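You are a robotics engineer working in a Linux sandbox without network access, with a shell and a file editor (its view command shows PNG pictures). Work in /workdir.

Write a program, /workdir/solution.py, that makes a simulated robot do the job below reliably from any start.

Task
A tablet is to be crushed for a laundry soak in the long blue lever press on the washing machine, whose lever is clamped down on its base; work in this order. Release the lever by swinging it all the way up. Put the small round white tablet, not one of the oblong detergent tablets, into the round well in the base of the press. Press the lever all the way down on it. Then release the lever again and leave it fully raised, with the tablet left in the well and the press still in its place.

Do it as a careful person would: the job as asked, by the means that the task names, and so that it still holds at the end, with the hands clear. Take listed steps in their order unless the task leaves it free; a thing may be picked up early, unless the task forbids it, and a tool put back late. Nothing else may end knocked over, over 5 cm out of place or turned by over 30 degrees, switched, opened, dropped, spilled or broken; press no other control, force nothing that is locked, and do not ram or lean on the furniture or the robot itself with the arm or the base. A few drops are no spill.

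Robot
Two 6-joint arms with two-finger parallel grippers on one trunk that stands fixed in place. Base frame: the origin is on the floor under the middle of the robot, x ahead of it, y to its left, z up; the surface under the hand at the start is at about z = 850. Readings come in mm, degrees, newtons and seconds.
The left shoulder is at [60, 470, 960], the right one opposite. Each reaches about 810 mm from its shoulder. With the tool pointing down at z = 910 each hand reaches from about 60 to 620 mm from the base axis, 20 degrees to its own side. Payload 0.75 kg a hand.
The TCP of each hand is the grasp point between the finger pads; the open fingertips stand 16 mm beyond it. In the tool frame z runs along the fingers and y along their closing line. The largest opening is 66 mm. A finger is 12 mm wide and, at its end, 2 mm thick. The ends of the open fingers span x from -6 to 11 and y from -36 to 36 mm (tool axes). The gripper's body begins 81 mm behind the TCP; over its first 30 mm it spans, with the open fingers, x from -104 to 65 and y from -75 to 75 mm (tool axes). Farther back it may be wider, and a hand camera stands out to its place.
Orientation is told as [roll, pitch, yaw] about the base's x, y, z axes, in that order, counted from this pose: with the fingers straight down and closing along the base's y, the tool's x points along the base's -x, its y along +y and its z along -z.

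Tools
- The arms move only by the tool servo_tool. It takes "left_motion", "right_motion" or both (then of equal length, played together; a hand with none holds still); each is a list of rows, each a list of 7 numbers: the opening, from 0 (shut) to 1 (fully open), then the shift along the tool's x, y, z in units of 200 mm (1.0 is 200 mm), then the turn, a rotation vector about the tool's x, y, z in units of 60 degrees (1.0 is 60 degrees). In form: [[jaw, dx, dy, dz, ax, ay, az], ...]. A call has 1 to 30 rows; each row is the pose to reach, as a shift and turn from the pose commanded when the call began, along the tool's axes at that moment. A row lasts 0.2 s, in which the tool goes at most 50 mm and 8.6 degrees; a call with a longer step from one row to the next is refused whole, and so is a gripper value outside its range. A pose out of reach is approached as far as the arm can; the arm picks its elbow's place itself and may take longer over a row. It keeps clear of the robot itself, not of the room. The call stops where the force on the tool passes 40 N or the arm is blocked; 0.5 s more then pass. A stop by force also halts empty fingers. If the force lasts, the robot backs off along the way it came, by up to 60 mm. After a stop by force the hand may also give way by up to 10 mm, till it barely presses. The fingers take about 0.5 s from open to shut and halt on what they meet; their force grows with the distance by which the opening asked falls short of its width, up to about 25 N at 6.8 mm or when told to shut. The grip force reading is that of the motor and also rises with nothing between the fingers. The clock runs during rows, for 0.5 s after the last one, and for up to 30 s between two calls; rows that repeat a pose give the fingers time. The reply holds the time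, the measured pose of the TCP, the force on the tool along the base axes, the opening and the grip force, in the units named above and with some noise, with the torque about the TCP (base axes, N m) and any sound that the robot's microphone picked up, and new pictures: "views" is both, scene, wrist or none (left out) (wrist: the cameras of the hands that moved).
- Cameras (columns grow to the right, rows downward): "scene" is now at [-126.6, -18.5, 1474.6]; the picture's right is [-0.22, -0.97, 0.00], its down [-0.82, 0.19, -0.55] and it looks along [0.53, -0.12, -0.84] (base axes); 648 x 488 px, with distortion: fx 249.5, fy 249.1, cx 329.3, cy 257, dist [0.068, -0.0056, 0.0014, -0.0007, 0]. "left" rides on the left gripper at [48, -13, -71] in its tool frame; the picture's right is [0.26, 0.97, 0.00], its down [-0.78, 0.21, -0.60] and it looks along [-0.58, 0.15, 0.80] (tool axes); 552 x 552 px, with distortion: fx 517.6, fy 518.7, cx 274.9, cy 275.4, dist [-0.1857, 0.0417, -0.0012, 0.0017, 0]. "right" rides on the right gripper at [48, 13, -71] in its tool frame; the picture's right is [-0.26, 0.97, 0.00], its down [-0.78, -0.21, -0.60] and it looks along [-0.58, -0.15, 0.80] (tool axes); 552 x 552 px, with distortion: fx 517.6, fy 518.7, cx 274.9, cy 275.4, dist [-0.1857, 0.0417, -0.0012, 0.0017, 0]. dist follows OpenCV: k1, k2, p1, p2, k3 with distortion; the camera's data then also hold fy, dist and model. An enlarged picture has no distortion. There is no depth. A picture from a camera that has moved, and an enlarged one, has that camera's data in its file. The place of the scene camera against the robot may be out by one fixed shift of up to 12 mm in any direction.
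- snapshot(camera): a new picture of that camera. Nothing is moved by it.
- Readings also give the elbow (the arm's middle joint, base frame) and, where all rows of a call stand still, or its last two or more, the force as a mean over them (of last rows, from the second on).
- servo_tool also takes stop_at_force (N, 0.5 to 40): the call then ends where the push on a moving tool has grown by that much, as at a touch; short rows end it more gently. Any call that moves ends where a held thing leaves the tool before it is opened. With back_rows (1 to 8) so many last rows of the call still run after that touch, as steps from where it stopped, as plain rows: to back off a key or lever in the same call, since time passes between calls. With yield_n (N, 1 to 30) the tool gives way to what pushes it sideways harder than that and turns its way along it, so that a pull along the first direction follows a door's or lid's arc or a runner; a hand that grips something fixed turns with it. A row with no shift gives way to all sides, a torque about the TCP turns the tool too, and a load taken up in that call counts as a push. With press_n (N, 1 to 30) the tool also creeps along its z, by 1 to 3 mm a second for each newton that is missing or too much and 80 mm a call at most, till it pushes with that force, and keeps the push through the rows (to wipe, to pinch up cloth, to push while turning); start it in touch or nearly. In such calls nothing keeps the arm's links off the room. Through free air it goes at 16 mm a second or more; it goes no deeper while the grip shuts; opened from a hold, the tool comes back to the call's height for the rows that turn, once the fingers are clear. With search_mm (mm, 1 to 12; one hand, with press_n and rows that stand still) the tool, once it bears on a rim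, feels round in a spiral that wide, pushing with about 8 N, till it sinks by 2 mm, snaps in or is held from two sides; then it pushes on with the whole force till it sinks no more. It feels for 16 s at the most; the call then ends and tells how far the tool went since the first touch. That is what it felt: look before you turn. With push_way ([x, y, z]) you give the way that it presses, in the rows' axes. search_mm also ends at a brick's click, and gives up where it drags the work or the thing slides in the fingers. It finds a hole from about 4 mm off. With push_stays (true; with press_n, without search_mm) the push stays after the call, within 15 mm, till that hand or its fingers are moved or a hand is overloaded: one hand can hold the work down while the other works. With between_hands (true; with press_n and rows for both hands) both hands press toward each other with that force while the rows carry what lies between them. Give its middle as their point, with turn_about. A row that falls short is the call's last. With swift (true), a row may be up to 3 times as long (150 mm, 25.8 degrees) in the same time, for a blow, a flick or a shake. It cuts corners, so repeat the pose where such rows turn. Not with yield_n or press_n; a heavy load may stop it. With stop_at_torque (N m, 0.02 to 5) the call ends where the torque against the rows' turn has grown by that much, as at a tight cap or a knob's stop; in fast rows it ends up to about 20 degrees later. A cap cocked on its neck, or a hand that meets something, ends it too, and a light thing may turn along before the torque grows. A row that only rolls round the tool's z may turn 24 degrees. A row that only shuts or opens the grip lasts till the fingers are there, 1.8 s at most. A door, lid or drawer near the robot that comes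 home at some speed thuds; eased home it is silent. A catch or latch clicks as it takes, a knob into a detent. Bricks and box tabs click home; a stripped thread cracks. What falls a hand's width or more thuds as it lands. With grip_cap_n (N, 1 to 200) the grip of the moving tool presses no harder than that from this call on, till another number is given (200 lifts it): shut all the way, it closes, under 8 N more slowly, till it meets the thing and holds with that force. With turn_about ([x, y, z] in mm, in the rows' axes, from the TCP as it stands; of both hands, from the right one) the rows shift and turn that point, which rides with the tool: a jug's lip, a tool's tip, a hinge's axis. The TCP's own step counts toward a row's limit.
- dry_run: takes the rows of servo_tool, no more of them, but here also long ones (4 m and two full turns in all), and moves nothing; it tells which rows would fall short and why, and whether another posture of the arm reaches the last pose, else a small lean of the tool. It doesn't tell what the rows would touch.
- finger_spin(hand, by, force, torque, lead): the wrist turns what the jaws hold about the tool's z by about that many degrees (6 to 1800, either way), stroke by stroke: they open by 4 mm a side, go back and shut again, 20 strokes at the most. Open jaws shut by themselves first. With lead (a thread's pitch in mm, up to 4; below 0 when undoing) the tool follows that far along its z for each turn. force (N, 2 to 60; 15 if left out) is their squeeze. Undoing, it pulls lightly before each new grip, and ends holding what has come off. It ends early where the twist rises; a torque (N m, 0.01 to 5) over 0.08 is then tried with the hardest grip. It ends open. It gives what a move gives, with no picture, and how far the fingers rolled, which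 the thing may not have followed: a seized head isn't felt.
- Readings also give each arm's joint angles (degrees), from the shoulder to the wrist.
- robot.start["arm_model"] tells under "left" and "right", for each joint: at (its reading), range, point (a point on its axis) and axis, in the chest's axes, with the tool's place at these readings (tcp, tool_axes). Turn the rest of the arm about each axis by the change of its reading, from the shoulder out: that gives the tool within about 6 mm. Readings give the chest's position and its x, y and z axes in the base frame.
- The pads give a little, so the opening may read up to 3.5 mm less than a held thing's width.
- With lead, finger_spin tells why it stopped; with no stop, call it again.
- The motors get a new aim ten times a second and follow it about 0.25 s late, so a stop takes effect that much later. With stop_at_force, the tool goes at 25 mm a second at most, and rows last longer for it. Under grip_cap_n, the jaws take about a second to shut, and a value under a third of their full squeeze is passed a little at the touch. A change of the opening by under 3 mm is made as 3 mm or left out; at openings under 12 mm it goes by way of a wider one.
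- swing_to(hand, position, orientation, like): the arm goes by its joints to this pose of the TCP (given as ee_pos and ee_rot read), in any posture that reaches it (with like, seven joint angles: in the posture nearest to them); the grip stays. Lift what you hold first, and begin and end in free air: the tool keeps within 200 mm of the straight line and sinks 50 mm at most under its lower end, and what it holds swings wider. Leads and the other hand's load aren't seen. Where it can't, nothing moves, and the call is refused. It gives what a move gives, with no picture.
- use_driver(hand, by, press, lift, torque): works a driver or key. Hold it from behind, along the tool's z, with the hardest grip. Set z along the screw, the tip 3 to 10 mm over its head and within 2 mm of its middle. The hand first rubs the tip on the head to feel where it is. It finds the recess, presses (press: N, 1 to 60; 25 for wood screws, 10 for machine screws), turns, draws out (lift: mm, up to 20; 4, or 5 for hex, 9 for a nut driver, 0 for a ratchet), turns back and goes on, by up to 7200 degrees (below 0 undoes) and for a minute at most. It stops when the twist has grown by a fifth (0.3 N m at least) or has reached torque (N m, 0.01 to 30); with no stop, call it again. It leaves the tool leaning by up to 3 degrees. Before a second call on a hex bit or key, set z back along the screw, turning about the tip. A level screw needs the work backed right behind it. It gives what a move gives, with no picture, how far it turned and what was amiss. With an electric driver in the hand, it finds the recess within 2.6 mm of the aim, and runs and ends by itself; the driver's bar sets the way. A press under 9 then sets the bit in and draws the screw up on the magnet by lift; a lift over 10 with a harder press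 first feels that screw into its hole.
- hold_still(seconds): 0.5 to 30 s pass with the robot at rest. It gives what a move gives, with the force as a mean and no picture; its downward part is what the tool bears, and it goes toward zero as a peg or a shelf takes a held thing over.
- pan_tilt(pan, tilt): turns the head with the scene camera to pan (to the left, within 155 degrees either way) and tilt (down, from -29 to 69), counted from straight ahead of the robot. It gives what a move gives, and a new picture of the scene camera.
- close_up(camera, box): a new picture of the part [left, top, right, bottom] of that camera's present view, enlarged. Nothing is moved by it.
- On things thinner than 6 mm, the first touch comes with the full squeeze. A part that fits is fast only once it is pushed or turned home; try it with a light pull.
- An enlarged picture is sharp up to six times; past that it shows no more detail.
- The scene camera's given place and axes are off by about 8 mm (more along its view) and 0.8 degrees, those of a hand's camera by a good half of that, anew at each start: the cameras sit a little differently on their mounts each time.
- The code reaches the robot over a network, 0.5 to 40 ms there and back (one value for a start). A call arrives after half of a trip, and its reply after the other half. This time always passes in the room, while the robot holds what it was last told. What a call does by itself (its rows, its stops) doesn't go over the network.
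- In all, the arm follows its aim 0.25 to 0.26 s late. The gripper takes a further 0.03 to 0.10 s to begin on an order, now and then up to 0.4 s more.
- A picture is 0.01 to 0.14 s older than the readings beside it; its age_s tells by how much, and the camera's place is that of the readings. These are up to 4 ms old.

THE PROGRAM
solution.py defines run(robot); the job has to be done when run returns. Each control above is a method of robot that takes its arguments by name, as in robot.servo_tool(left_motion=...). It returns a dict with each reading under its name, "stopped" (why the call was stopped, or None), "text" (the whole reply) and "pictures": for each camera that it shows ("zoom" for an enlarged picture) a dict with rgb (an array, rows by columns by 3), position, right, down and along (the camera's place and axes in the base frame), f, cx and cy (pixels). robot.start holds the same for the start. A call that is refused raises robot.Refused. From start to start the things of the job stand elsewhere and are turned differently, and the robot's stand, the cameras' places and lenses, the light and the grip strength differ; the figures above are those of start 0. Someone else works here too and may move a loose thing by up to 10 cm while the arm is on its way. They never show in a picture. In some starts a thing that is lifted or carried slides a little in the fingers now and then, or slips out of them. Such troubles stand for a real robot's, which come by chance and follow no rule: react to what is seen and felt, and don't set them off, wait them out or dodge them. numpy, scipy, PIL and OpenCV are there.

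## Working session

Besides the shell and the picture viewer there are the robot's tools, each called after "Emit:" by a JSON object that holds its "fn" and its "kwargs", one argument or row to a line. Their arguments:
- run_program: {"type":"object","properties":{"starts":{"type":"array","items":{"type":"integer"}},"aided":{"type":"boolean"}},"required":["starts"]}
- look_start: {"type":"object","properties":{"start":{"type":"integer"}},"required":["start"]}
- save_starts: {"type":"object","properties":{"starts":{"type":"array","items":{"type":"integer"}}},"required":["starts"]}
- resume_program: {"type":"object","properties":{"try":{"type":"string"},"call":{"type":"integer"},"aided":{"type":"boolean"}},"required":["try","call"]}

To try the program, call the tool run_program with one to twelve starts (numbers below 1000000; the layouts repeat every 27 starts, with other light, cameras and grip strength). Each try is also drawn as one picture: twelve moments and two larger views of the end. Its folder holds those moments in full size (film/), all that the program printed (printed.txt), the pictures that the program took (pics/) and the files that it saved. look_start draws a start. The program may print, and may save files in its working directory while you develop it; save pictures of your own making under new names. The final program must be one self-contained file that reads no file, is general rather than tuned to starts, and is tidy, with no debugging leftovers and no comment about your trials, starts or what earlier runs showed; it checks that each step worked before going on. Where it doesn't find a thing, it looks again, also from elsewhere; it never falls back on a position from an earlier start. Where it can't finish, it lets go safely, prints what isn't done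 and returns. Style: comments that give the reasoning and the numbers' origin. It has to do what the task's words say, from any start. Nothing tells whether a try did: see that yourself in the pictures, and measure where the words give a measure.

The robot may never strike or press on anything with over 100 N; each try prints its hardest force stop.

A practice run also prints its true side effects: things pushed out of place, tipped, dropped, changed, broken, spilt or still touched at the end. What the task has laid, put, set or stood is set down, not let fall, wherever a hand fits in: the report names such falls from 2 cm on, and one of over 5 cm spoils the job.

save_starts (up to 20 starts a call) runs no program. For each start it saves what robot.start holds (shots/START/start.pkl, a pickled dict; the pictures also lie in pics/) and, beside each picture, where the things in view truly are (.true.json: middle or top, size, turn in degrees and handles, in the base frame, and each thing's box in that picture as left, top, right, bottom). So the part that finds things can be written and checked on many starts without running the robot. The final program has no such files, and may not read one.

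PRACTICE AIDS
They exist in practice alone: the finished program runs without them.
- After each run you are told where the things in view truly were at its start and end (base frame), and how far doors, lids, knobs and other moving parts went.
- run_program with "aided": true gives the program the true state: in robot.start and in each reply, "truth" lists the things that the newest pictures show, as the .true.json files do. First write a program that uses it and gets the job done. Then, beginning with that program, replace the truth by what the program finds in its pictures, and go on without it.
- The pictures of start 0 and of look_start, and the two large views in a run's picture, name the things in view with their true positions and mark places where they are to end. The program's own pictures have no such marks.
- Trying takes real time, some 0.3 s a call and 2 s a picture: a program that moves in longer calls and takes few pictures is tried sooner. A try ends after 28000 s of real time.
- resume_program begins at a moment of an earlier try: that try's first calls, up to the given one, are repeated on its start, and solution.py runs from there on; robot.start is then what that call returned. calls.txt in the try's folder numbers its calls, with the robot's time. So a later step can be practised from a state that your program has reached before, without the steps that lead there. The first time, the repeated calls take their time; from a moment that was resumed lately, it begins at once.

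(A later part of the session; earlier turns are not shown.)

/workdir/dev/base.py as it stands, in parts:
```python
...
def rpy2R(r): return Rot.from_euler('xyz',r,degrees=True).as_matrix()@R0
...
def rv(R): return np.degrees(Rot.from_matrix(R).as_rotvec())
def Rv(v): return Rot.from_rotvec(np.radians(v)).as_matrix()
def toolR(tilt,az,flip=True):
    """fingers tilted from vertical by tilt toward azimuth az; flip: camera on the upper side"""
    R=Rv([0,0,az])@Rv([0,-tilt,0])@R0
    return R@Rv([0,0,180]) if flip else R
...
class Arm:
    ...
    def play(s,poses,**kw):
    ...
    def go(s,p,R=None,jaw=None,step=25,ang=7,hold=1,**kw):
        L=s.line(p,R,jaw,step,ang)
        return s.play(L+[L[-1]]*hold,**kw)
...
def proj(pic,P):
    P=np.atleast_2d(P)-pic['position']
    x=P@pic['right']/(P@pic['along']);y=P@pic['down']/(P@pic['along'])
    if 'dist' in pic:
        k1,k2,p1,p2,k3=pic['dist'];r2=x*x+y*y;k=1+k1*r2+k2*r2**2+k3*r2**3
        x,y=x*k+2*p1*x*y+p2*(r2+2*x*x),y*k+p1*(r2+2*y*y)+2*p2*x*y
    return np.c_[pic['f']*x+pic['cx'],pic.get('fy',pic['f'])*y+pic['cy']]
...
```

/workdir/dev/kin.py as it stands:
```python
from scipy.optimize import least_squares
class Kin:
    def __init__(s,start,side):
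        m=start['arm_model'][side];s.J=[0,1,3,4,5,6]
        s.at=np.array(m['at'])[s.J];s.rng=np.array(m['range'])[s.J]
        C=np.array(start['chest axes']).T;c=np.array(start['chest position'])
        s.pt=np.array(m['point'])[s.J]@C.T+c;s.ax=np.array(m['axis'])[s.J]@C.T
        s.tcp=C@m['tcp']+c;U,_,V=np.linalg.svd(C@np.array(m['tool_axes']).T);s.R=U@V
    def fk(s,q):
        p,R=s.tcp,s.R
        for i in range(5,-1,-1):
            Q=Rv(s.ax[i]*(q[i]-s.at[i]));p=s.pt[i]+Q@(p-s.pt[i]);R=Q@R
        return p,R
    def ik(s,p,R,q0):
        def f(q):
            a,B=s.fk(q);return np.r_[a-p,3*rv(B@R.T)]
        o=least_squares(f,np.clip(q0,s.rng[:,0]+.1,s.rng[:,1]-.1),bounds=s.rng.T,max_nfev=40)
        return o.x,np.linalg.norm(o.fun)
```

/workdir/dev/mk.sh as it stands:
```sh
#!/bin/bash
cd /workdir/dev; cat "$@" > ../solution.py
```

View /tmp/m.png

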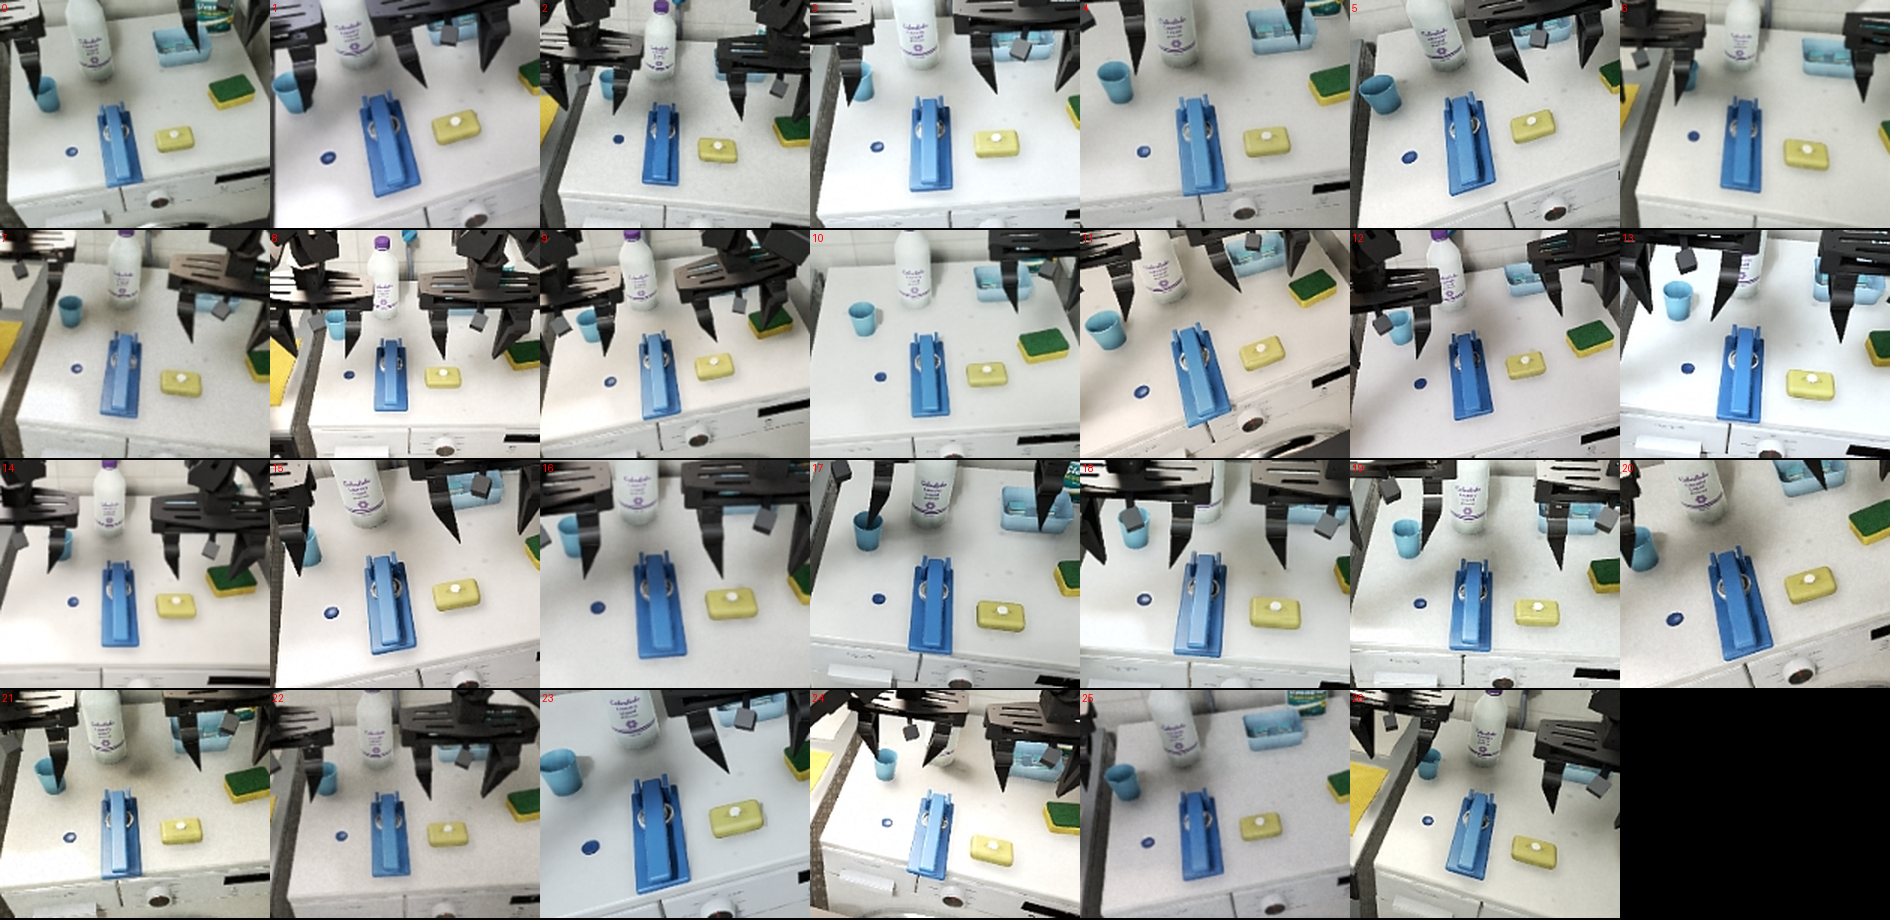

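```bash
cd /workdir/dev; cat > vis0.py <<'E'
from scipy.ndimage import map_coordinates, gaussian_filter
from scipy.optimize import least_squares
import itertools
SIGNS=np.array(list(itertools.product((-1,1),repeat=3)),float)
def parts(g,ang):
    """rounded boxes: centre, half, radius, R"""
    Q=Rv([0,ang,0]);piv=np.array([80,0,36.])
    I=np.eye(3)
    return [(np.array([0,0,g['bh']/2]),np.array([100,37.5,g['bh']/2]),g['br'],I),
     (piv+Q@[(g['l0']+g['l1'])/2,0,(g['lt']+g['lb'])/2],np.array([(g['l1']-g['l0'])/2,g['lw'],(g['lt']-g['lb'])/2]),g['lr'],Q)]+\
     [(np.array([(g['c0']+g['c1'])/2,s*(g['ci']+g['co'])/2,(g['ct']+8)/2]),np.array([(g['c1']-g['c0'])/2,(g['co']-g['ci'])/2,(g['ct']-8)/2]),g['cr'],I) for s in(-1,1)]
def hits(eye,P,part):
    """ray parameter (1 at P) where ray eye->P enters box, inf if miss"""
    c,h,r,Q=part
    o=(eye-c)@Q;d=(P-eye)@Q;d=np.where(abs(d)<1e-9,1e-9,d)
    t1,t2=(-h-o)/d,(h-o)/d
    a,b=np.minimum(t1,t2).max(1),np.maximum(t1,t2).min(1)
    return np.where(a<b,a,np.inf)
def outline(eye,PP,step=4):
    """topology: list (part, cornerA, cornerB, t)"""
    out=[]
    for k,(c,h,r,Q) in enumerate(PP):
        e=(eye-c)@Q
        for ax in range(3):
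            i,j=[a for a in range(3) if a!=ax]
            for si in(-1,1):
                for sj in(-1,1):
                    if (si*e[i]>h[i]-r)!=(sj*e[j]>h[j]-r):
                        n=max(1,int(2*(h[ax]-r)/step))
                        for t in (np.arange(n)+.5)/n*2-1:
                            s=np.zeros(3);s[i],s[j],s[ax]=si,sj,t
                            out.append((k,ax,*s))
    return np.array(out)
def points(eye,PP,top):
    k=top[:,0].astype(int);ax=top[:,1].astype(int);s=top[:,2:]
    C=np.array([p[0] for p in PP])[k];H=np.array([p[1] for p in PP])[k];r=np.array([p[2] for p in PP])[k][:,None];Q=np.array([p[3] for p in PP])[k]
    loc=s*(H-r);P=C+np.einsum('nij,nj->ni',Q,loc)
    T=Q[np.arange(len(k)),:,ax]
    N=np.cross(T,P-eye);N/=np.linalg.norm(N,axis=1)[:,None]
    N*=np.sign(np.einsum('ni,ni->n',N,P-C))[:,None]
    return P+r*N,N
def campose(pic,x,about):
    """apply correction x (shift, rotvec about point) to camera"""
    Q=Rv(x[3:]);q=dict(pic)
    q['position']=about+Q@(pic['position']-about)+x[:3]
    for k in('right','down','along'): q[k]=Q@pic[k]
    return q
def match(pic,PP,rng,inner=False):
    rgb=pic['rgb'].astype(float);B=gaussian_filter(rgb[...,2]-rgb[...,0],1.);Lum=gaussian_filter(rgb.sum(2)/3,1.);Bl=gaussian_filter(rgb[...,2],1.)
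    eye=pic['position'];top=outline(eye,PP);P,N=points(eye,PP,top);k=top[:,0]
    t=np.array([np.where(k==i,np.inf,hits(eye,P+1.5*N,p)) for i,p in enumerate(PP)]).min(0)
    outer=np.isinf(t);inn=(t>1)&~outer&(k==1)&inner
    ok=(outer|inn)&((P-eye)@pic['along']>20)
    top,P,N,outer=top[ok],P[ok],N[ok],outer[ok]
    uv=proj(pic,P);n=proj(pic,P+.5*N)-uv;n/=np.linalg.norm(n,axis=1)[:,None]
    s=np.arange(-rng-4,rng+4.1,1.)
    X=uv[:,None]+n[:,None]*s[:,None]
    S=lambda I:map_coordinates(I,[X[...,1],X[...,0]],order=1,cval=np.nan)
    b,l,bl=S(B),S(Lum),S(Bl)
    gr=np.where(outer[:,None],-np.gradient(b,axis=1),-np.gradient(l,axis=1))
    out=np.roll(b,-4,1);outl=np.roll(bl,-4,1)
    sc=np.nan_to_num(gr);sc[:,:4]=0;sc[:,-4:]=0
    sc=np.where(outer[:,None]&((out>25)|(outl<45)|np.isnan(out)),0,sc)
    sc=np.where(~outer[:,None]&~(out>25),0,sc)
    i=np.argmax(sc,1).clip(1,len(s)-2);a=np.arange(len(i))
    g0,g1,g2=gr[a,i-1],gr[a,i],gr[a,i+1]
    ok=(sc[a,i]>np.where(outer,8,4))&(g1>=g0)&(g1>=g2)
    d=s[i]+.5*(g0-g2)/(g0-2*g1+g2-1e-9)
    return top[ok],(uv+n*d[:,None])[ok],n[ok],outer[ok]
def resid(pic,PP,m):
    P,_=points(pic['position'],PP,m[0])
    return ((proj(pic,P)-m[1])*m[2]).sum(1)
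def draw(pic,PP,m=None):
    im=cv2.resize(pic['rgb'],None,fx=2,fy=2,interpolation=cv2.INTER_CUBIC)
    top=outline(pic['position'],PP,2);P,_=points(pic['position'],PP,top)
    for u,v in proj(pic,P):
        if abs(u)<2000 and abs(v)<2000: cv2.circle(im,(int(2*u+1),int(2*v+1)),1,(255,0,0),-1)
    if m:
        for u,v in m[1]: cv2.circle(im,(int(2*u+1),int(2*v+1)),2,(0,255,0),-1)
    return im
G0=dict(bh=12,br=4,l0=-173,l1=8,lt=8,lb=-6,lw=15,lr=3,c0=68,c1=94,ci=18,co=25,ct=45,cr=2)
E
cat > cal1.py <<'E'
exec(open('base.py').read());exec(open('vis0.py').read())
from PIL import Image
np.set_printoptions(precision=1,suppress=True,linewidth=160)
D=pickle.load(open('../runs/006_start0/D.pkl','rb'))
O=np.array([399,0,850.])
g=dict(G0);ims=[];V=[]
for d in D:
    pic=dict(d['pic']);pic['position']=pic['position']-O;tcp=np.array(d['r']['right_ee_pos'])-O
    PP=parts(g,0);x=np.zeros(6)
    for rng in(50,40,25,15,8,5):
        m=match(campose(pic,x,tcp),PP,rng)
        x=least_squares(lambda x:np.r_[resid(campose(pic,x,tcp),PP,m),x/[10,10,10,3,3,3]*rng/5],x,loss='soft_l1',f_scale=rng/5).x
    c=campose(pic,x,tcp);print(d['tag'],x,len(m[0]),np.median(abs(resid(c,PP,m))))
    ims.append(draw(c,PP,m));V.append((d['tag'],pic,tcp,x))
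pickle.dump(V,open('V.pkl','wb'))
ims=[ims[i] for i in(0,1,2,5,7,11)]
Image.fromarray(np.vstack([np.hstack(ims[:3]),np.hstack(ims[3:])])).resize((1800,1200),Image.LANCZOS).save('/tmp/m.png')
E
python3 cal1.py
```

```text
side [-0.7 -8.5 -8.9  1.   2.4 -1. ] 106 0.3516174473784728
side2 [ -3.   20.1  14.9 -10.7   2.7  -0.1] 56 0.18354734055885935
a [ 2.2  1.2  6.1 -1.4  0.3 -2.8] 86 0.12196611219167411
b [ 2.7 -1.5  3.9  0.   0.6 -2.4] 73 0.08410951337929291
c [ 0.3  0.4 -0.1  0.  -0.8  1.5] 2 2.5345065120169616
d [ 5.5 -9.6  7.4  3.1 -1.1 -3.4] 95 0.050200035750023665
e [ 0.6 -0.4  8.3  0.  -1.6 -3. ] 61 0.0502871736564114
f [ 1.   0.3  9.5  0.9 -1.4 -2.8] 104 0.12935402869884913
f2 [12.1 -4.3 17.4  1.9  4.3 -1.6] 78 0.11341847661407688
f3 [-131.7   23.   150.6   -9.5   -9.6   -3.6] 76 0.5121248417753947
f4 [ 1.   0.5  8.9  1.  -1.7 -2.8] 49 0.25954021024576496
g [ 0.7 -3.8  5.  -1.1 -0.6 -4.3] 83 0.042994432574218436
```

View /tmp/m.png

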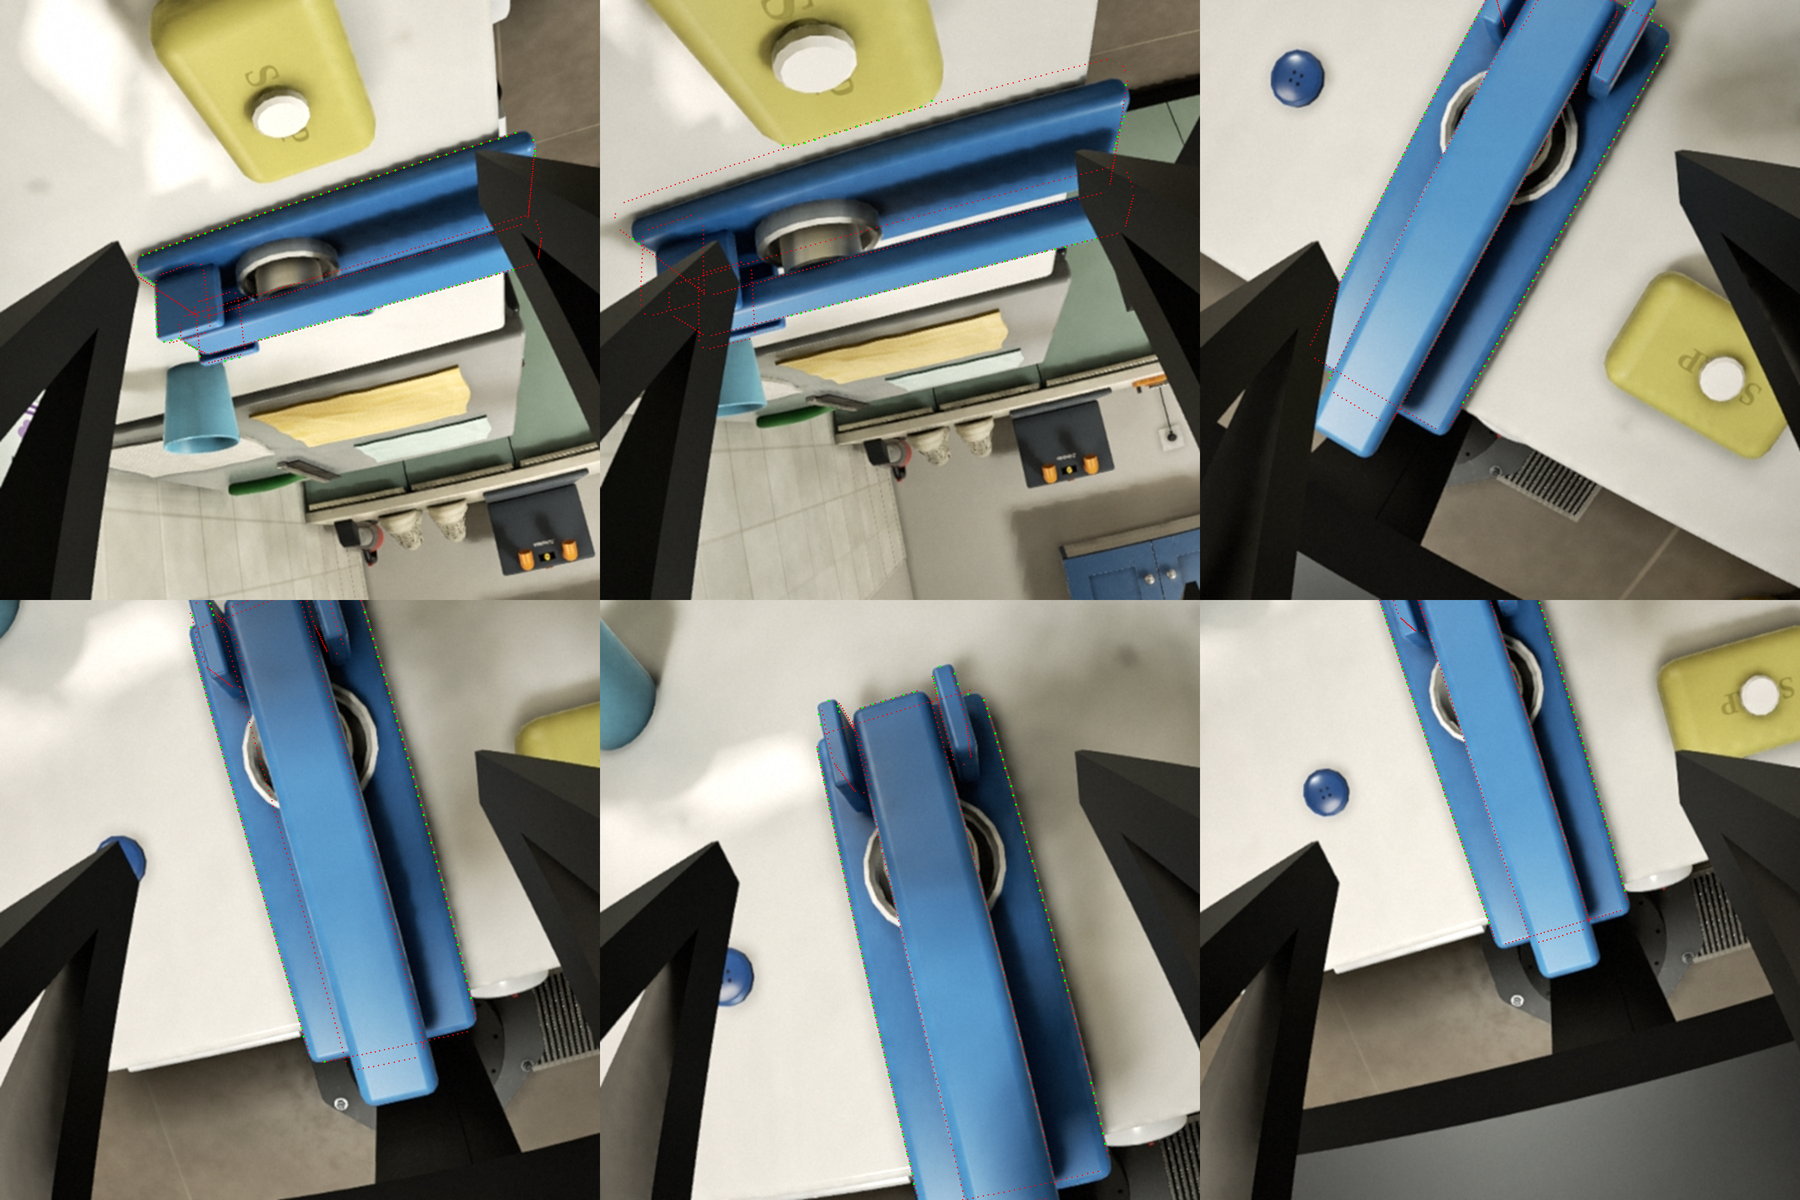

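```bash
cd /workdir/dev; python3 - <<'E'
import re
s=open('vis0.py').read()
s=s.replace("sc=np.where(outer[:,None]&((out>25)|(outl<45)|np.isnan(out)),0,sc)","ins=np.roll(b,4,1);fm=S(pic.get('fm',np.zeros(B.shape)));fm=np.maximum(fm,np.roll(fm,-4,1))\n    sc=np.where(outer[:,None]&((out>25)|np.isnan(out)),0,sc);sc=np.where((fm>0)|~(ins>25),0,sc)")
open('vis0.py','w').write(s)
E
cat > cal2.py <<'E'
exec(open('base.py').read());exec(open('vis0.py').read());exec(open('kin.py').read())
from PIL import Image
np.set_printoptions(precision=1,suppress=True,linewidth=160)
D=pickle.load(open('../runs/006_start0/D.pkl','rb'))
st=pickle.load(open('../shots/0/start.pkl','rb'));K=Kin(st,'right')
for d in D:
    q=np.array(d['r']['right_joint angles'])[K.J];p,R=K.fk(q);qc,e=K.ik(*d['cmd'],q)
    print(d['tag'],'fk err',p-d['r']['right_ee_pos'],rv(R@rpy2R(d['r']['right_ee_rot']).T),'q',q,'cmd-q',qc-q)
O=np.array([399,0,850.])
fm=np.zeros((552,552),np.uint8)
cv2.fillPoly(fm,[np.array([(0,284),(110,216),(133,255),(80,552),(0,552)]),np.array([(435,133),(552,146),(552,410),(437,188)])],1)
g=dict(G0,l0=-178,l1=12);V=[]
for d in D:
    if d['tag'] in('c','f2','f3','f4'): continue
    pic=dict(d['pic']);pic['position']=pic['position']-O;tcp=np.array(d['r']['right_ee_pos'])-O;pic['fm']=fm.astype(float)
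    V.append([d['tag'],pic,tcp,np.array([-1,-8,-8,1,2,-1.]) if 'side' in d['tag'] else np.array([1,0,6,0,-1,-3.])])
keys=list(g)
def blob(c,P,kind):
    u,v=proj(c,P)[0];rgb=c['rgb'].astype(int)
    m=(rgb[...,2]-rgb[...,0]>30) if kind=='b' else (rgb[...,2]>rgb[...,1]-35)&(rgb[...,2]>120)
    m=cv2.morphologyEx(m.astype(np.uint8),cv2.MORPH_CLOSE,np.ones((3,3)))
    n,lab,stt,cen=cv2.connectedComponentsWithStats(m)
    i=np.argmin(np.linalg.norm(cen-[u,v],axis=1)+1e3*(stt[:,4]<300));x,y,w,h=stt[i,:4]
    cnt=cv2.findContours((lab==i).astype(np.uint8),cv2.RETR_EXTERNAL,cv2.CHAIN_APPROX_NONE)[0][0]
    return np.array(cv2.fitEllipse(cnt)[0])
TAB=np.array([-10,-120,29.]);BTN=np.array([10,100,2.5])
ex={'side':[(TAB,'t')],'side2':[(TAB,'t')],'a':[(TAB,'t'),(BTN,'b')],'b':[(TAB,'t'),(BTN,'b')],'g':[(TAB,'t'),(BTN,'b')]}
EX=[[(P,blob(campose(v[1],v[3],v[2]),P,k)) for P,k in ex.get(v[0],[])] for v in V]
for it,rng in enumerate((25,15,10,6,4,3,3)):
    M=[match(campose(v[1],v[3],v[2]),parts(g,0),rng,inner=it>1) for v in V]
    def f(z):
        gg=dict(zip(keys,z));PP=parts(gg,0);out=[(z[:len(keys)]-[G0[k] for k in keys])*.05]
        for i,v in enumerate(V):
            x=z[len(keys)+6*i:][:6];c=campose(v[1],x,v[2]);out+=[resid(c,PP,M[i]),x/[10,10,10,3,3,3]*.3]
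            out+=[2*(proj(c,P)[0]-uv) for P,uv in EX[i]]
        return np.concatenate(out)
    z=least_squares(f,np.r_[[g[k] for k in keys],np.concatenate([v[3] for v in V])],loss='soft_l1',f_scale=rng/8,max_nfev=30).x
    g=dict(zip(keys,z))
    for i,v in enumerate(V): v[3]=z[len(keys)+6*i:][:6]
print({k:round(float(x),1) for k,x in g.items()})
ims=[]
for v,m,e in zip(V,M,EX):
    c=campose(v[1],v[3],v[2]);print(v[0],v[3],len(m[0]),np.percentile(abs(resid(c,parts(g,0),m)),[50,90]).round(2),[proj(c,P)[0]-uv for P,uv in e]);ims.append(draw(c,parts(g,0),m))
pickle.dump((g,V),open('V.pkl','wb'))
ims=[ims[i] for i in(0,1,2,6)]
Image.fromarray(np.vstack([np.hstack(ims[:2]),np.hstack(ims[2:])])).resize((1500,1500),Image.LANCZOS).save('/tmp/m.png')
E
python3 cal2.py
```

```text
side fk err [0.3 0.  0.6] [ 0.  -0.1 -0.1] q [ 32.8   6.  105.7  30.1  52.2 -67.9] cmd-q [-0.   0.8  0.7  0.2 -0.6 -0.3]
side2 fk err [0.2 0.3 0.2] [ 0.1  0.  -0.1] q [ 33.1  12.5 107.4  48.6  46.  -87.6] cmd-q [ 0.4  0.8  0.5 -0.  -0.4 -0.1]
a fk err [-0.1 -0.1 -0.1] [ 0.  0. -0.] q [  54.1   21.3   75.6   -5.4   55.1 -168.8] cmd-q [-0.2 -1.3 -0.1 -0.  -0.2 -0.4]
b fk err [-0.4 -0.  -0. ] [-0.  -0.  -0.1] q [  54.1   21.5   83.3   -6.3   44.9 -167.8] cmd-q [-0.2  0.7  0.4 -0.  -0.4 -0. ]
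c fk err [-0.2  0.1 -0.6] [-0.   0.1 -0. ] q [  47.7   11.   104.3   -2.8   36.  -175.2] cmd-q [-0.2 -1.6  0.6 -0.4 -0.3  0.2]
d fk err [ 0.2 -0.4  0.3] [ 0.   0.1 -0.1] q [  64.6   34.1   55.7  -27.3   77.6 -112.3] cmd-q [ 0.3  0.4 -0.1 -0.3  0.1  0.2]
e fk err [-0.3 -0.1 -0.6] [-0.1  0.   0.1] q [  68.9   34.1   69.2  -29.8   69.8 -102.8] cmd-q [ 0.1 -2.1  0.3 -0.1 -0.2  0.2]
f fk err [ 0.3 -0.  -0.5] [ 0.  0. -0.] q [  67.3   34.    65.   -44.2   69.1 -101.4] cmd-q [-0.2 -1.1 -0.5 -0.2 -0.4  0.1]
f2 fk err [-0.2  0.2  0.3] [ 0.1 -0.  -0.1] q [  67.3   33.9   64.7  -44.2   69.1 -101.4] cmd-q [-0.2 -1.  -0.2 -0.2 -0.4  0.1]
f3 fk err [-0.1  0.1  0.1] [ 0. -0. -0.] q [  67.3   33.9   64.7  -44.3   69.  -101.3] cmd-q [-0.2 -1.  -0.2 -0.1 -0.3 -0. ]
f4 fk err [-0.1 -0.1 -0.4] [ 0.   0.1 -0. ] q [  67.3   33.9   64.7  -44.4   69.  -101.3] cmd-q [-0.2 -1.  -0.2 -0.  -0.3 -0. ]
g fk err [ 0.1 -0.1 -0.4] [-0.  0.  0.] q [  62.1   47.6   16.8  -18.7  105.2 -124.6] cmd-q [-0.3  2.6 -5.1  0.2  2.3 -0.9]
{'bh': 16.8, 'br': 13.7, 'l0': -189.8, 'l1': 9.4, 'lt': 14.4, 'lb': -14.2, 'lw': 14.1, 'lr': 14.1, 'c0': 60.0, 'c1': 91.8, 'ci': 18.9, 'co': 26.8, 'ct': 48.7, 'cr': 1.9}
side [ 0.3 -3.  -9.5  1.4  2.4 -1. ] 111 [0.2 0.7] [array([-0. ,  0.1])]
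side2 [-1.4  1.1 -9.5  2.7  2.7 -0.5] 70 [0.2 1.4] [array([-0., -0.])]
a [ 2.  -4.4  0.6  0.7 -0.  -2.8] 136 [0.2 0.6] [array([0.3, 0.6]), array([0.5, 0.1])]
b [ 2.5 -2.6  0.1  0.6  0.3 -2.4] 126 [0.2 0.9] [array([0.4, 1.9]), array([ 0.2, -0. ])]
d [ 3.3 -5.   6.   1.3 -1.7 -3.4] 150 [0.5 1.2] []
e [ 4.7  2.6  4.7 -1.9 -1.7 -2.9] 86 [0.1 0.4] []
f [ 2.8 -4.2  5.   2.8 -1.6 -2.8] 144 [0.2 0.5] []
g [ 0.8 -9.6  0.5  0.5 -1.1 -4.3] 142 [0.3 0.5] [array([-0.9,  0.7]), array([1. , 0.6])]
```

View /tmp/m.png

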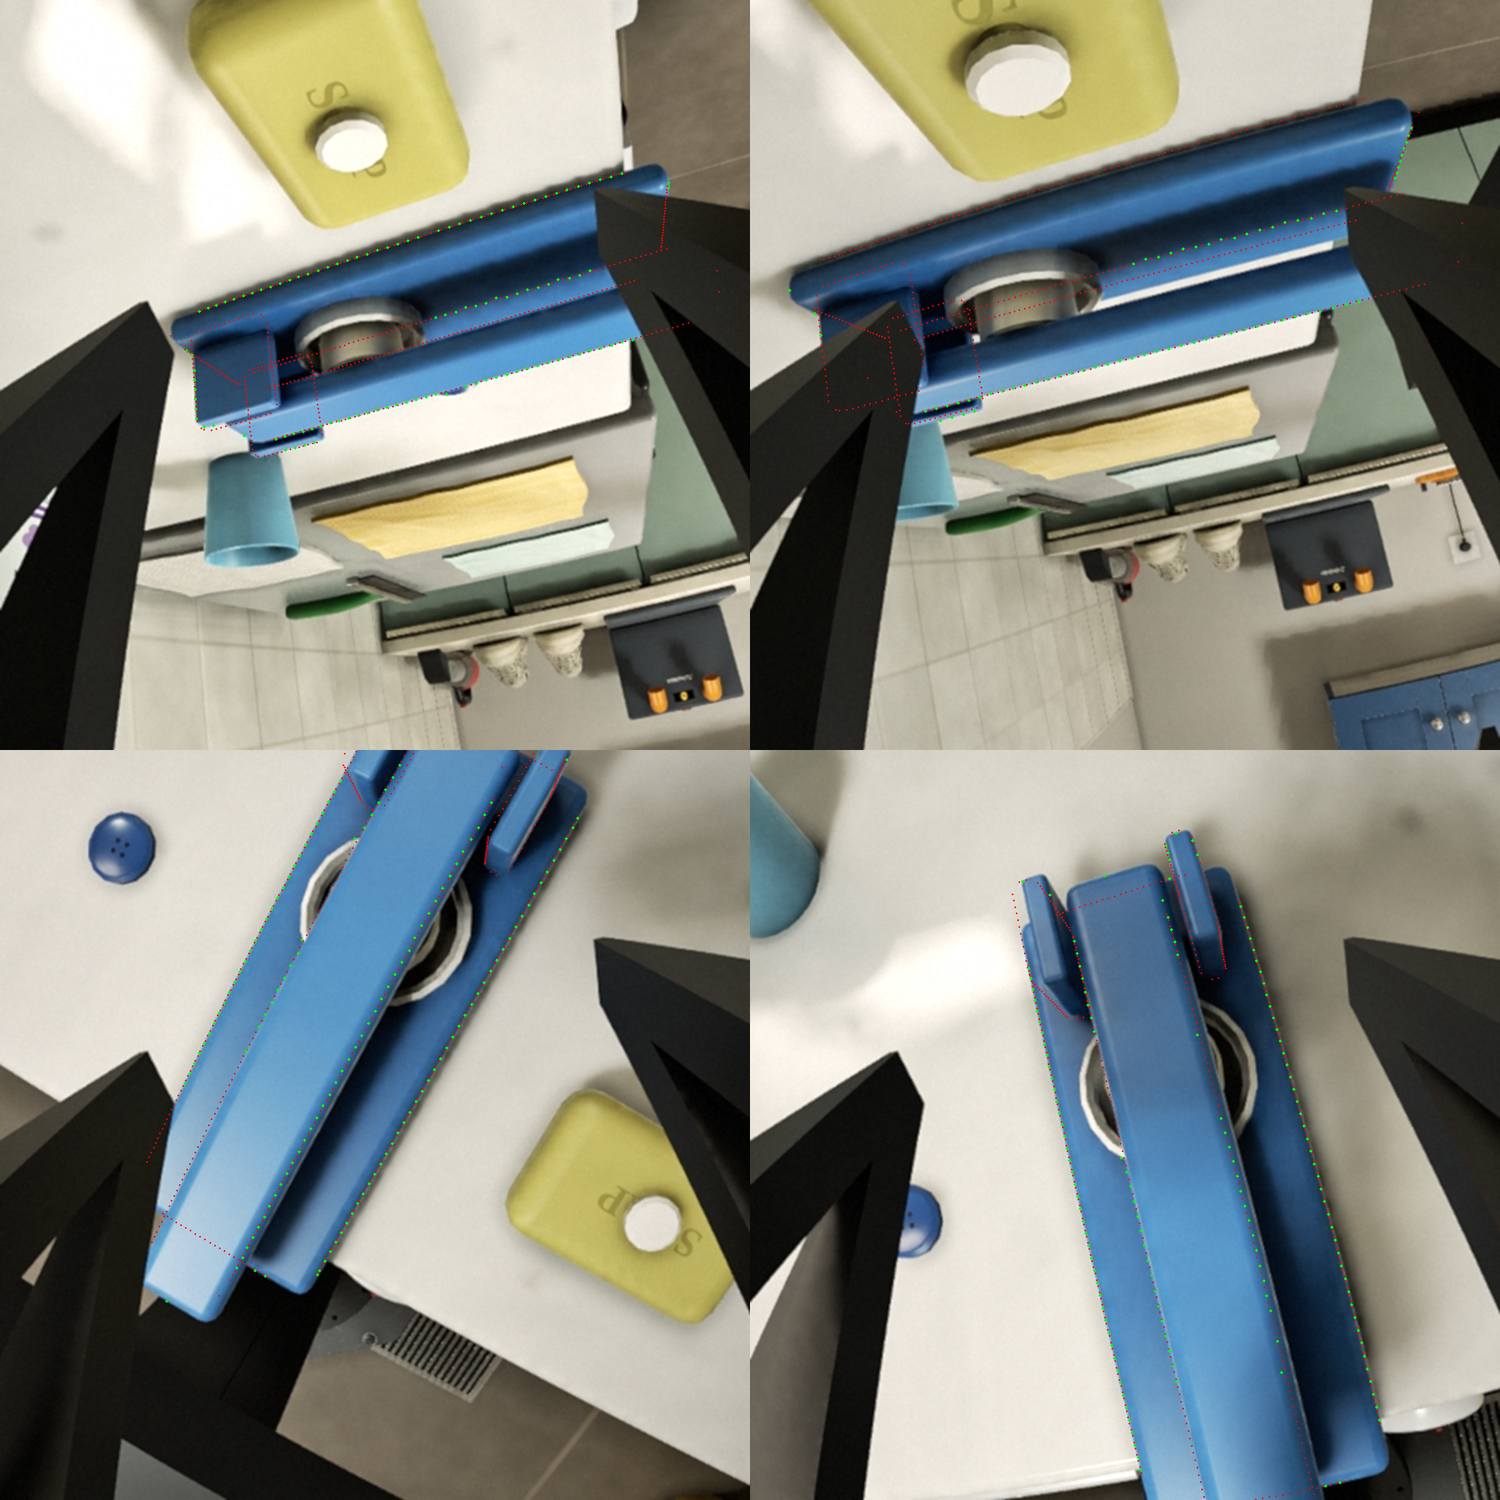

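```bash
cd /workdir/dev; python3 - <<'E'
from PIL import Image
a=Image.open('../runs/006_start0/pics/008_right.png').crop((20,120,340,380)).rotate(180).resize((960,780),Image.BICUBIC)
b=Image.open('../runs/006_start0/pics/024_right.png').crop((170,50,410,310)).resize((720,780),Image.BICUBIC)
M=Image.new('RGB',(1680,780));M.paste(a,(0,0));M.paste(b,(960,0));M.save('/tmp/m.png')
E
cat > cal3.py <<'E'
exec(open('base.py').read());exec(open('vis0.py').read());exec(open('kin.py').read())
from PIL import Image
import json
np.set_printoptions(precision=1,suppress=True,linewidth=160)
_,V=pickle.load(open('V.pkl','rb'))
O=np.array([399,0,850.])
for n in('001','007'):
    p={k:(np.array(v,float) if isinstance(v,list) else v) for k,v in json.load(open(f'../runs/004_start0/pics/{n}_zoom.json')).items()}
    p['rgb']=np.array(Image.open(f'../runs/004_start0/pics/{n}_zoom.png').convert('RGB'));p['position']=p['position']-O
    V.append(['s'+n,p,np.zeros(3),np.zeros(6)])
g=dict(G0,l0=-178,l1=10,lt=9,lb=-5,br=3.5,lr=3.5,cr=2,c0=65,c1=95,ci=19,co=25,sr=6,rr=27,rh=20)
g00=dict(g)
keys=[k for k in g if k not in('br','lr','cr')]
def soap(g): return [(np.array([-10,-120,13.]),np.array([27,41,13.]),g['sr'],np.eye(3))]
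def ring(g,a): return np.c_[30+g['rr']*np.cos(a),g['rr']*np.sin(a),0*a+g['rh']]
def mring(c,g,rng):
    a=np.linspace(0,2*np.pi,60,endpoint=False);P=ring(g,a);N=np.c_[np.cos(a),np.sin(a),0*a];eye=c['position']
    ok=(((P-eye)*N).sum(1)>0)&(np.min([hits(eye,P+N,p) for p in parts(g,0)[1:]],0)>1e3)&(np.min([hits(eye,P-N,p) for p in parts(g,0)[1:]],0)>1e3)
    a,P,N=a[ok],P[ok],N[ok]
    uv=proj(c,P);t=proj(c,ring(g,a+.01))-uv;n=np.c_[t[:,1],-t[:,0]];n/=np.linalg.norm(n,axis=1)[:,None];n*=np.sign(((proj(c,P+N)-uv)*n).sum(1))[:,None]
    rgb=c['rgb'].astype(float);B=gaussian_filter(rgb[...,2]-rgb[...,0],1.)
    s=np.arange(-rng-1,rng+1.1,.25);X=uv[:,None]+n[:,None]*s[:,None]
    gr=np.nan_to_num(np.gradient(map_coordinates(B,[X[...,1],X[...,0]],order=3),axis=1)*4);i=gr.argmax(1);ok=(gr.max(1)>10)&(i>0)&(i<len(s)-1)
    return a[ok],(uv+n*s[i][:,None])[ok],n[ok]
def ypic(c):
    q=dict(c);r=c['rgb'];q['rgb']=np.dstack([r[...,2],r[...,1],r[...,1]]);q['rgb']=q['rgb'].astype(float)+[20,0,0];return q
for it,rng in enumerate((25,15,10,6,4,3,3)):
    C=[campose(v[1],v[3],v[2]) for v in V]
    M=[match(c,parts(g,0),rng) for c in C];MS=[match(ypic(c),soap(g),rng) for c in C];MR=[mring(c,g,min(rng,8)) for c in C]
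    def f(z):
        gg=dict(g,**dict(zip(keys,z)));PP=parts(gg,0);out=[(z[:len(keys)]-[g00[k] for k in keys])*.2]
        for i,v in enumerate(V):
            x=z[len(keys)+6*i:][:6];c=campose(v[1],x,v[2]);out+=[resid(c,PP,M[i]),x/[10,10,10,3,3,3]*.3]
            if len(MS[i][0]): out.append(.5*resid(c,soap(gg),MS[i]))
            if len(MR[i][0]) and it>1: out.append(((proj(c,ring(gg,MR[i][0]))-MR[i][1])*MR[i][2]).sum(1))
        return np.concatenate(out)
    z=least_squares(f,np.r_[[g[k] for k in keys],np.concatenate([v[3] for v in V])],loss='soft_l1',f_scale=rng/6,max_nfev=20).x
    g.update(zip(keys,z))
    for i,v in enumerate(V): v[3]=z[len(keys)+6*i:][:6]
print({k:round(float(x),1) for k,x in g.items()})
ims=[]
for v,m,ms,mr in zip(V,M,MS,MR):
    c=campose(v[1],v[3],v[2]);print(v[0],v[3],len(m[0]),len(ms[0]),len(mr[0]),np.percentile(abs(resid(c,parts(g,0),m)),[50,90]).round(2));ims.append(draw(c,parts(g,0)+soap(g),(0,np.r_[m[1],ms[1],mr[1]])))
pickle.dump((g,V),open('V3.pkl','wb'))
ims=[ims[i] for i in(0,1,2,6)]
Image.fromarray(np.vstack([np.hstack(ims[:2]),np.hstack(ims[2:])])).resize((1500,1500),Image.LANCZOS).save('/tmp/m2.png')
E
python3 cal3.py
```

```text
{'bh': 9.9, 'br': 3.5, 'l0': -190.5, 'l1': 10.2, 'lt': 6.3, 'lb': -4.2, 'lw': 14.9, 'lr': 3.5, 'c0': 60.4, 'c1': 95.4, 'ci': 18.7, 'co': 26.1, 'ct': 44.0, 'cr': 2.0, 'sr': 11.3, 'rr': 27.3, 'rh': 18.8}
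side [-2.  -3.3 -1.  -2.1  2.1 -1.6] 100 33 4 [0.1 0.3]
side2 [-3.5 -1.2 -2.9 -1.7  2.5 -0.5] 106 24 4 [0.1 0.4]
a [ 1.2 -2.   2.7 -0.2 -0.4 -2.9] 104 28 13 [0.3 0.5]
b [ 1.2 -0.9  2.1 -0.2 -0.3 -2.5] 89 23 11 [0.2 0.5]
d [ 2.6 -1.9  6.4  0.3 -1.8 -3.4] 118 7 23 [0.2 0.5]
e [ 4.2 -0.7  6.5  0.2 -1.9 -3. ] 83 0 6 [0.1 0.3]
f [ 2.1 -1.   7.4  1.5 -1.8 -2.8] 122 0 22 [0.2 0.6]
g [-1.3 -4.7  1.6 -0.7 -1.7 -4.3] 110 25 24 [0.3 0.6]
s001 [-16.1   2.   12.   -0.5   0.9   0.6] 157 44 15 [0.1 0.4]
s007 [-14.   -1.8  11.6  -0.7   0.7   0.5] 148 44 16 [0.1 0.3]
```

View /tmp/m.png

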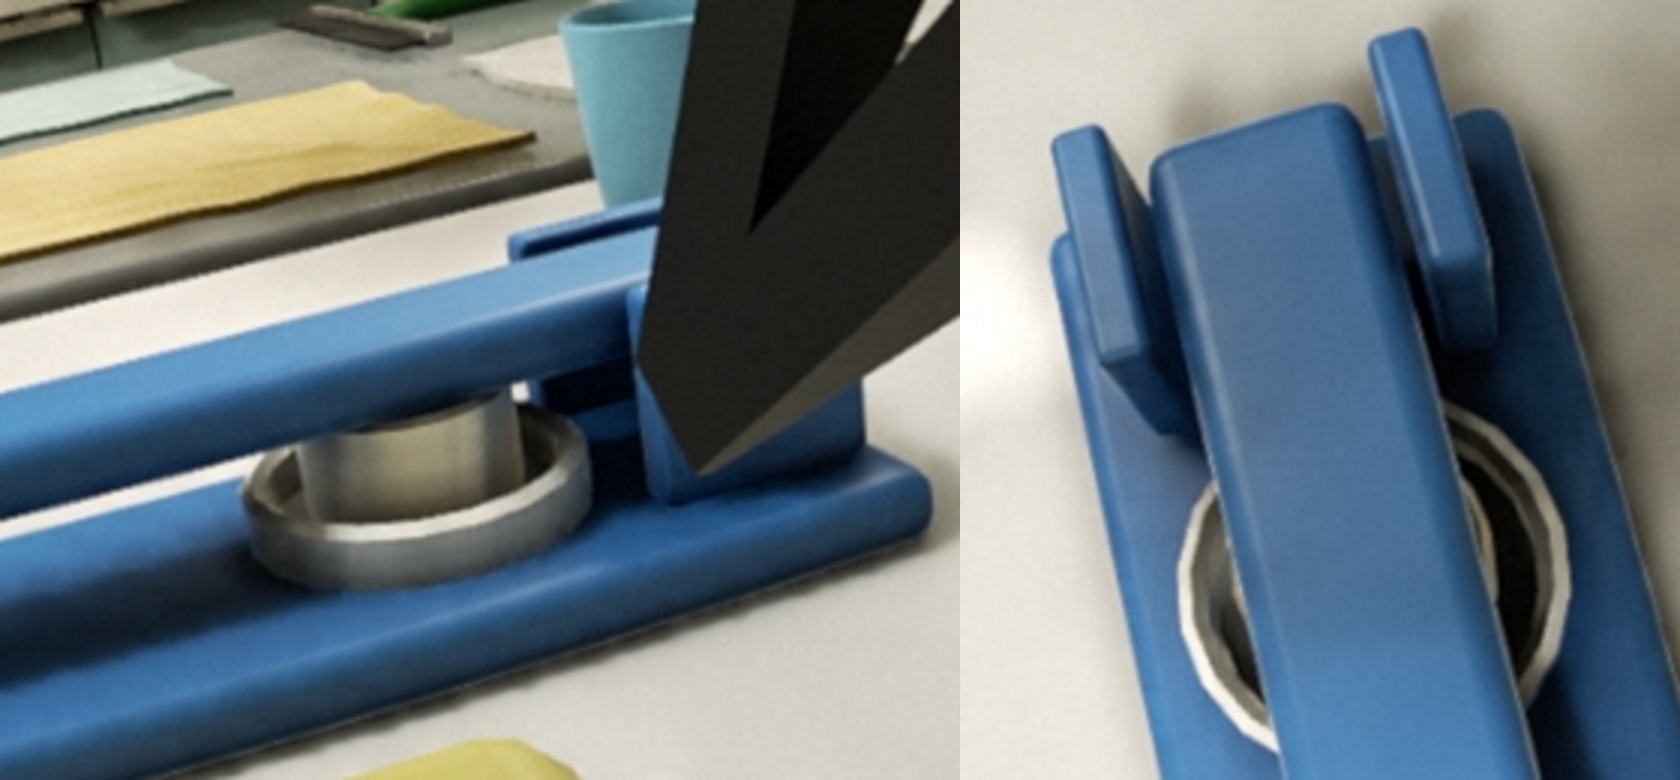

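```bash
cd /workdir/dev; cat > e3.py <<'E'
def run(robot):
    R=Arm(robot,'right');L=Arm(robot,'left');K=Kin(robot.start,'right')
    D=[]
    L.go([250,300,1150])
    R.go([330,-200,1100],toolR(0,100,False))
    R.go([330,-100,1100],toolR(0,200,False))
    R.go([420,-20,1000],toolR(33,35))
    q=np.array(R.r['right_joint angles'])[K.J]
    qc,_=K.ik(R.p,R.R,q)
    for k,sg in enumerate([1]*7+[-1]*14+[1]*14):
        qc=qc+sg*.4*np.array([1,1,-1,1,1,1])
        p,Rm=K.fk(qc)
        R.play([(p,Rm,1)],**({'views':'wrist'} if k%2==0 else {}))
        D.append(dict(qc=qc,r=R.r))
    for k in range(4):
        D.append(dict(qc=qc,r=robot.hold_still(seconds=2)))
    pickle.dump(D,open('D.pkl','wb'))
E
./mk.sh base.py kin.py e3.py
```

```text
(no output)
```

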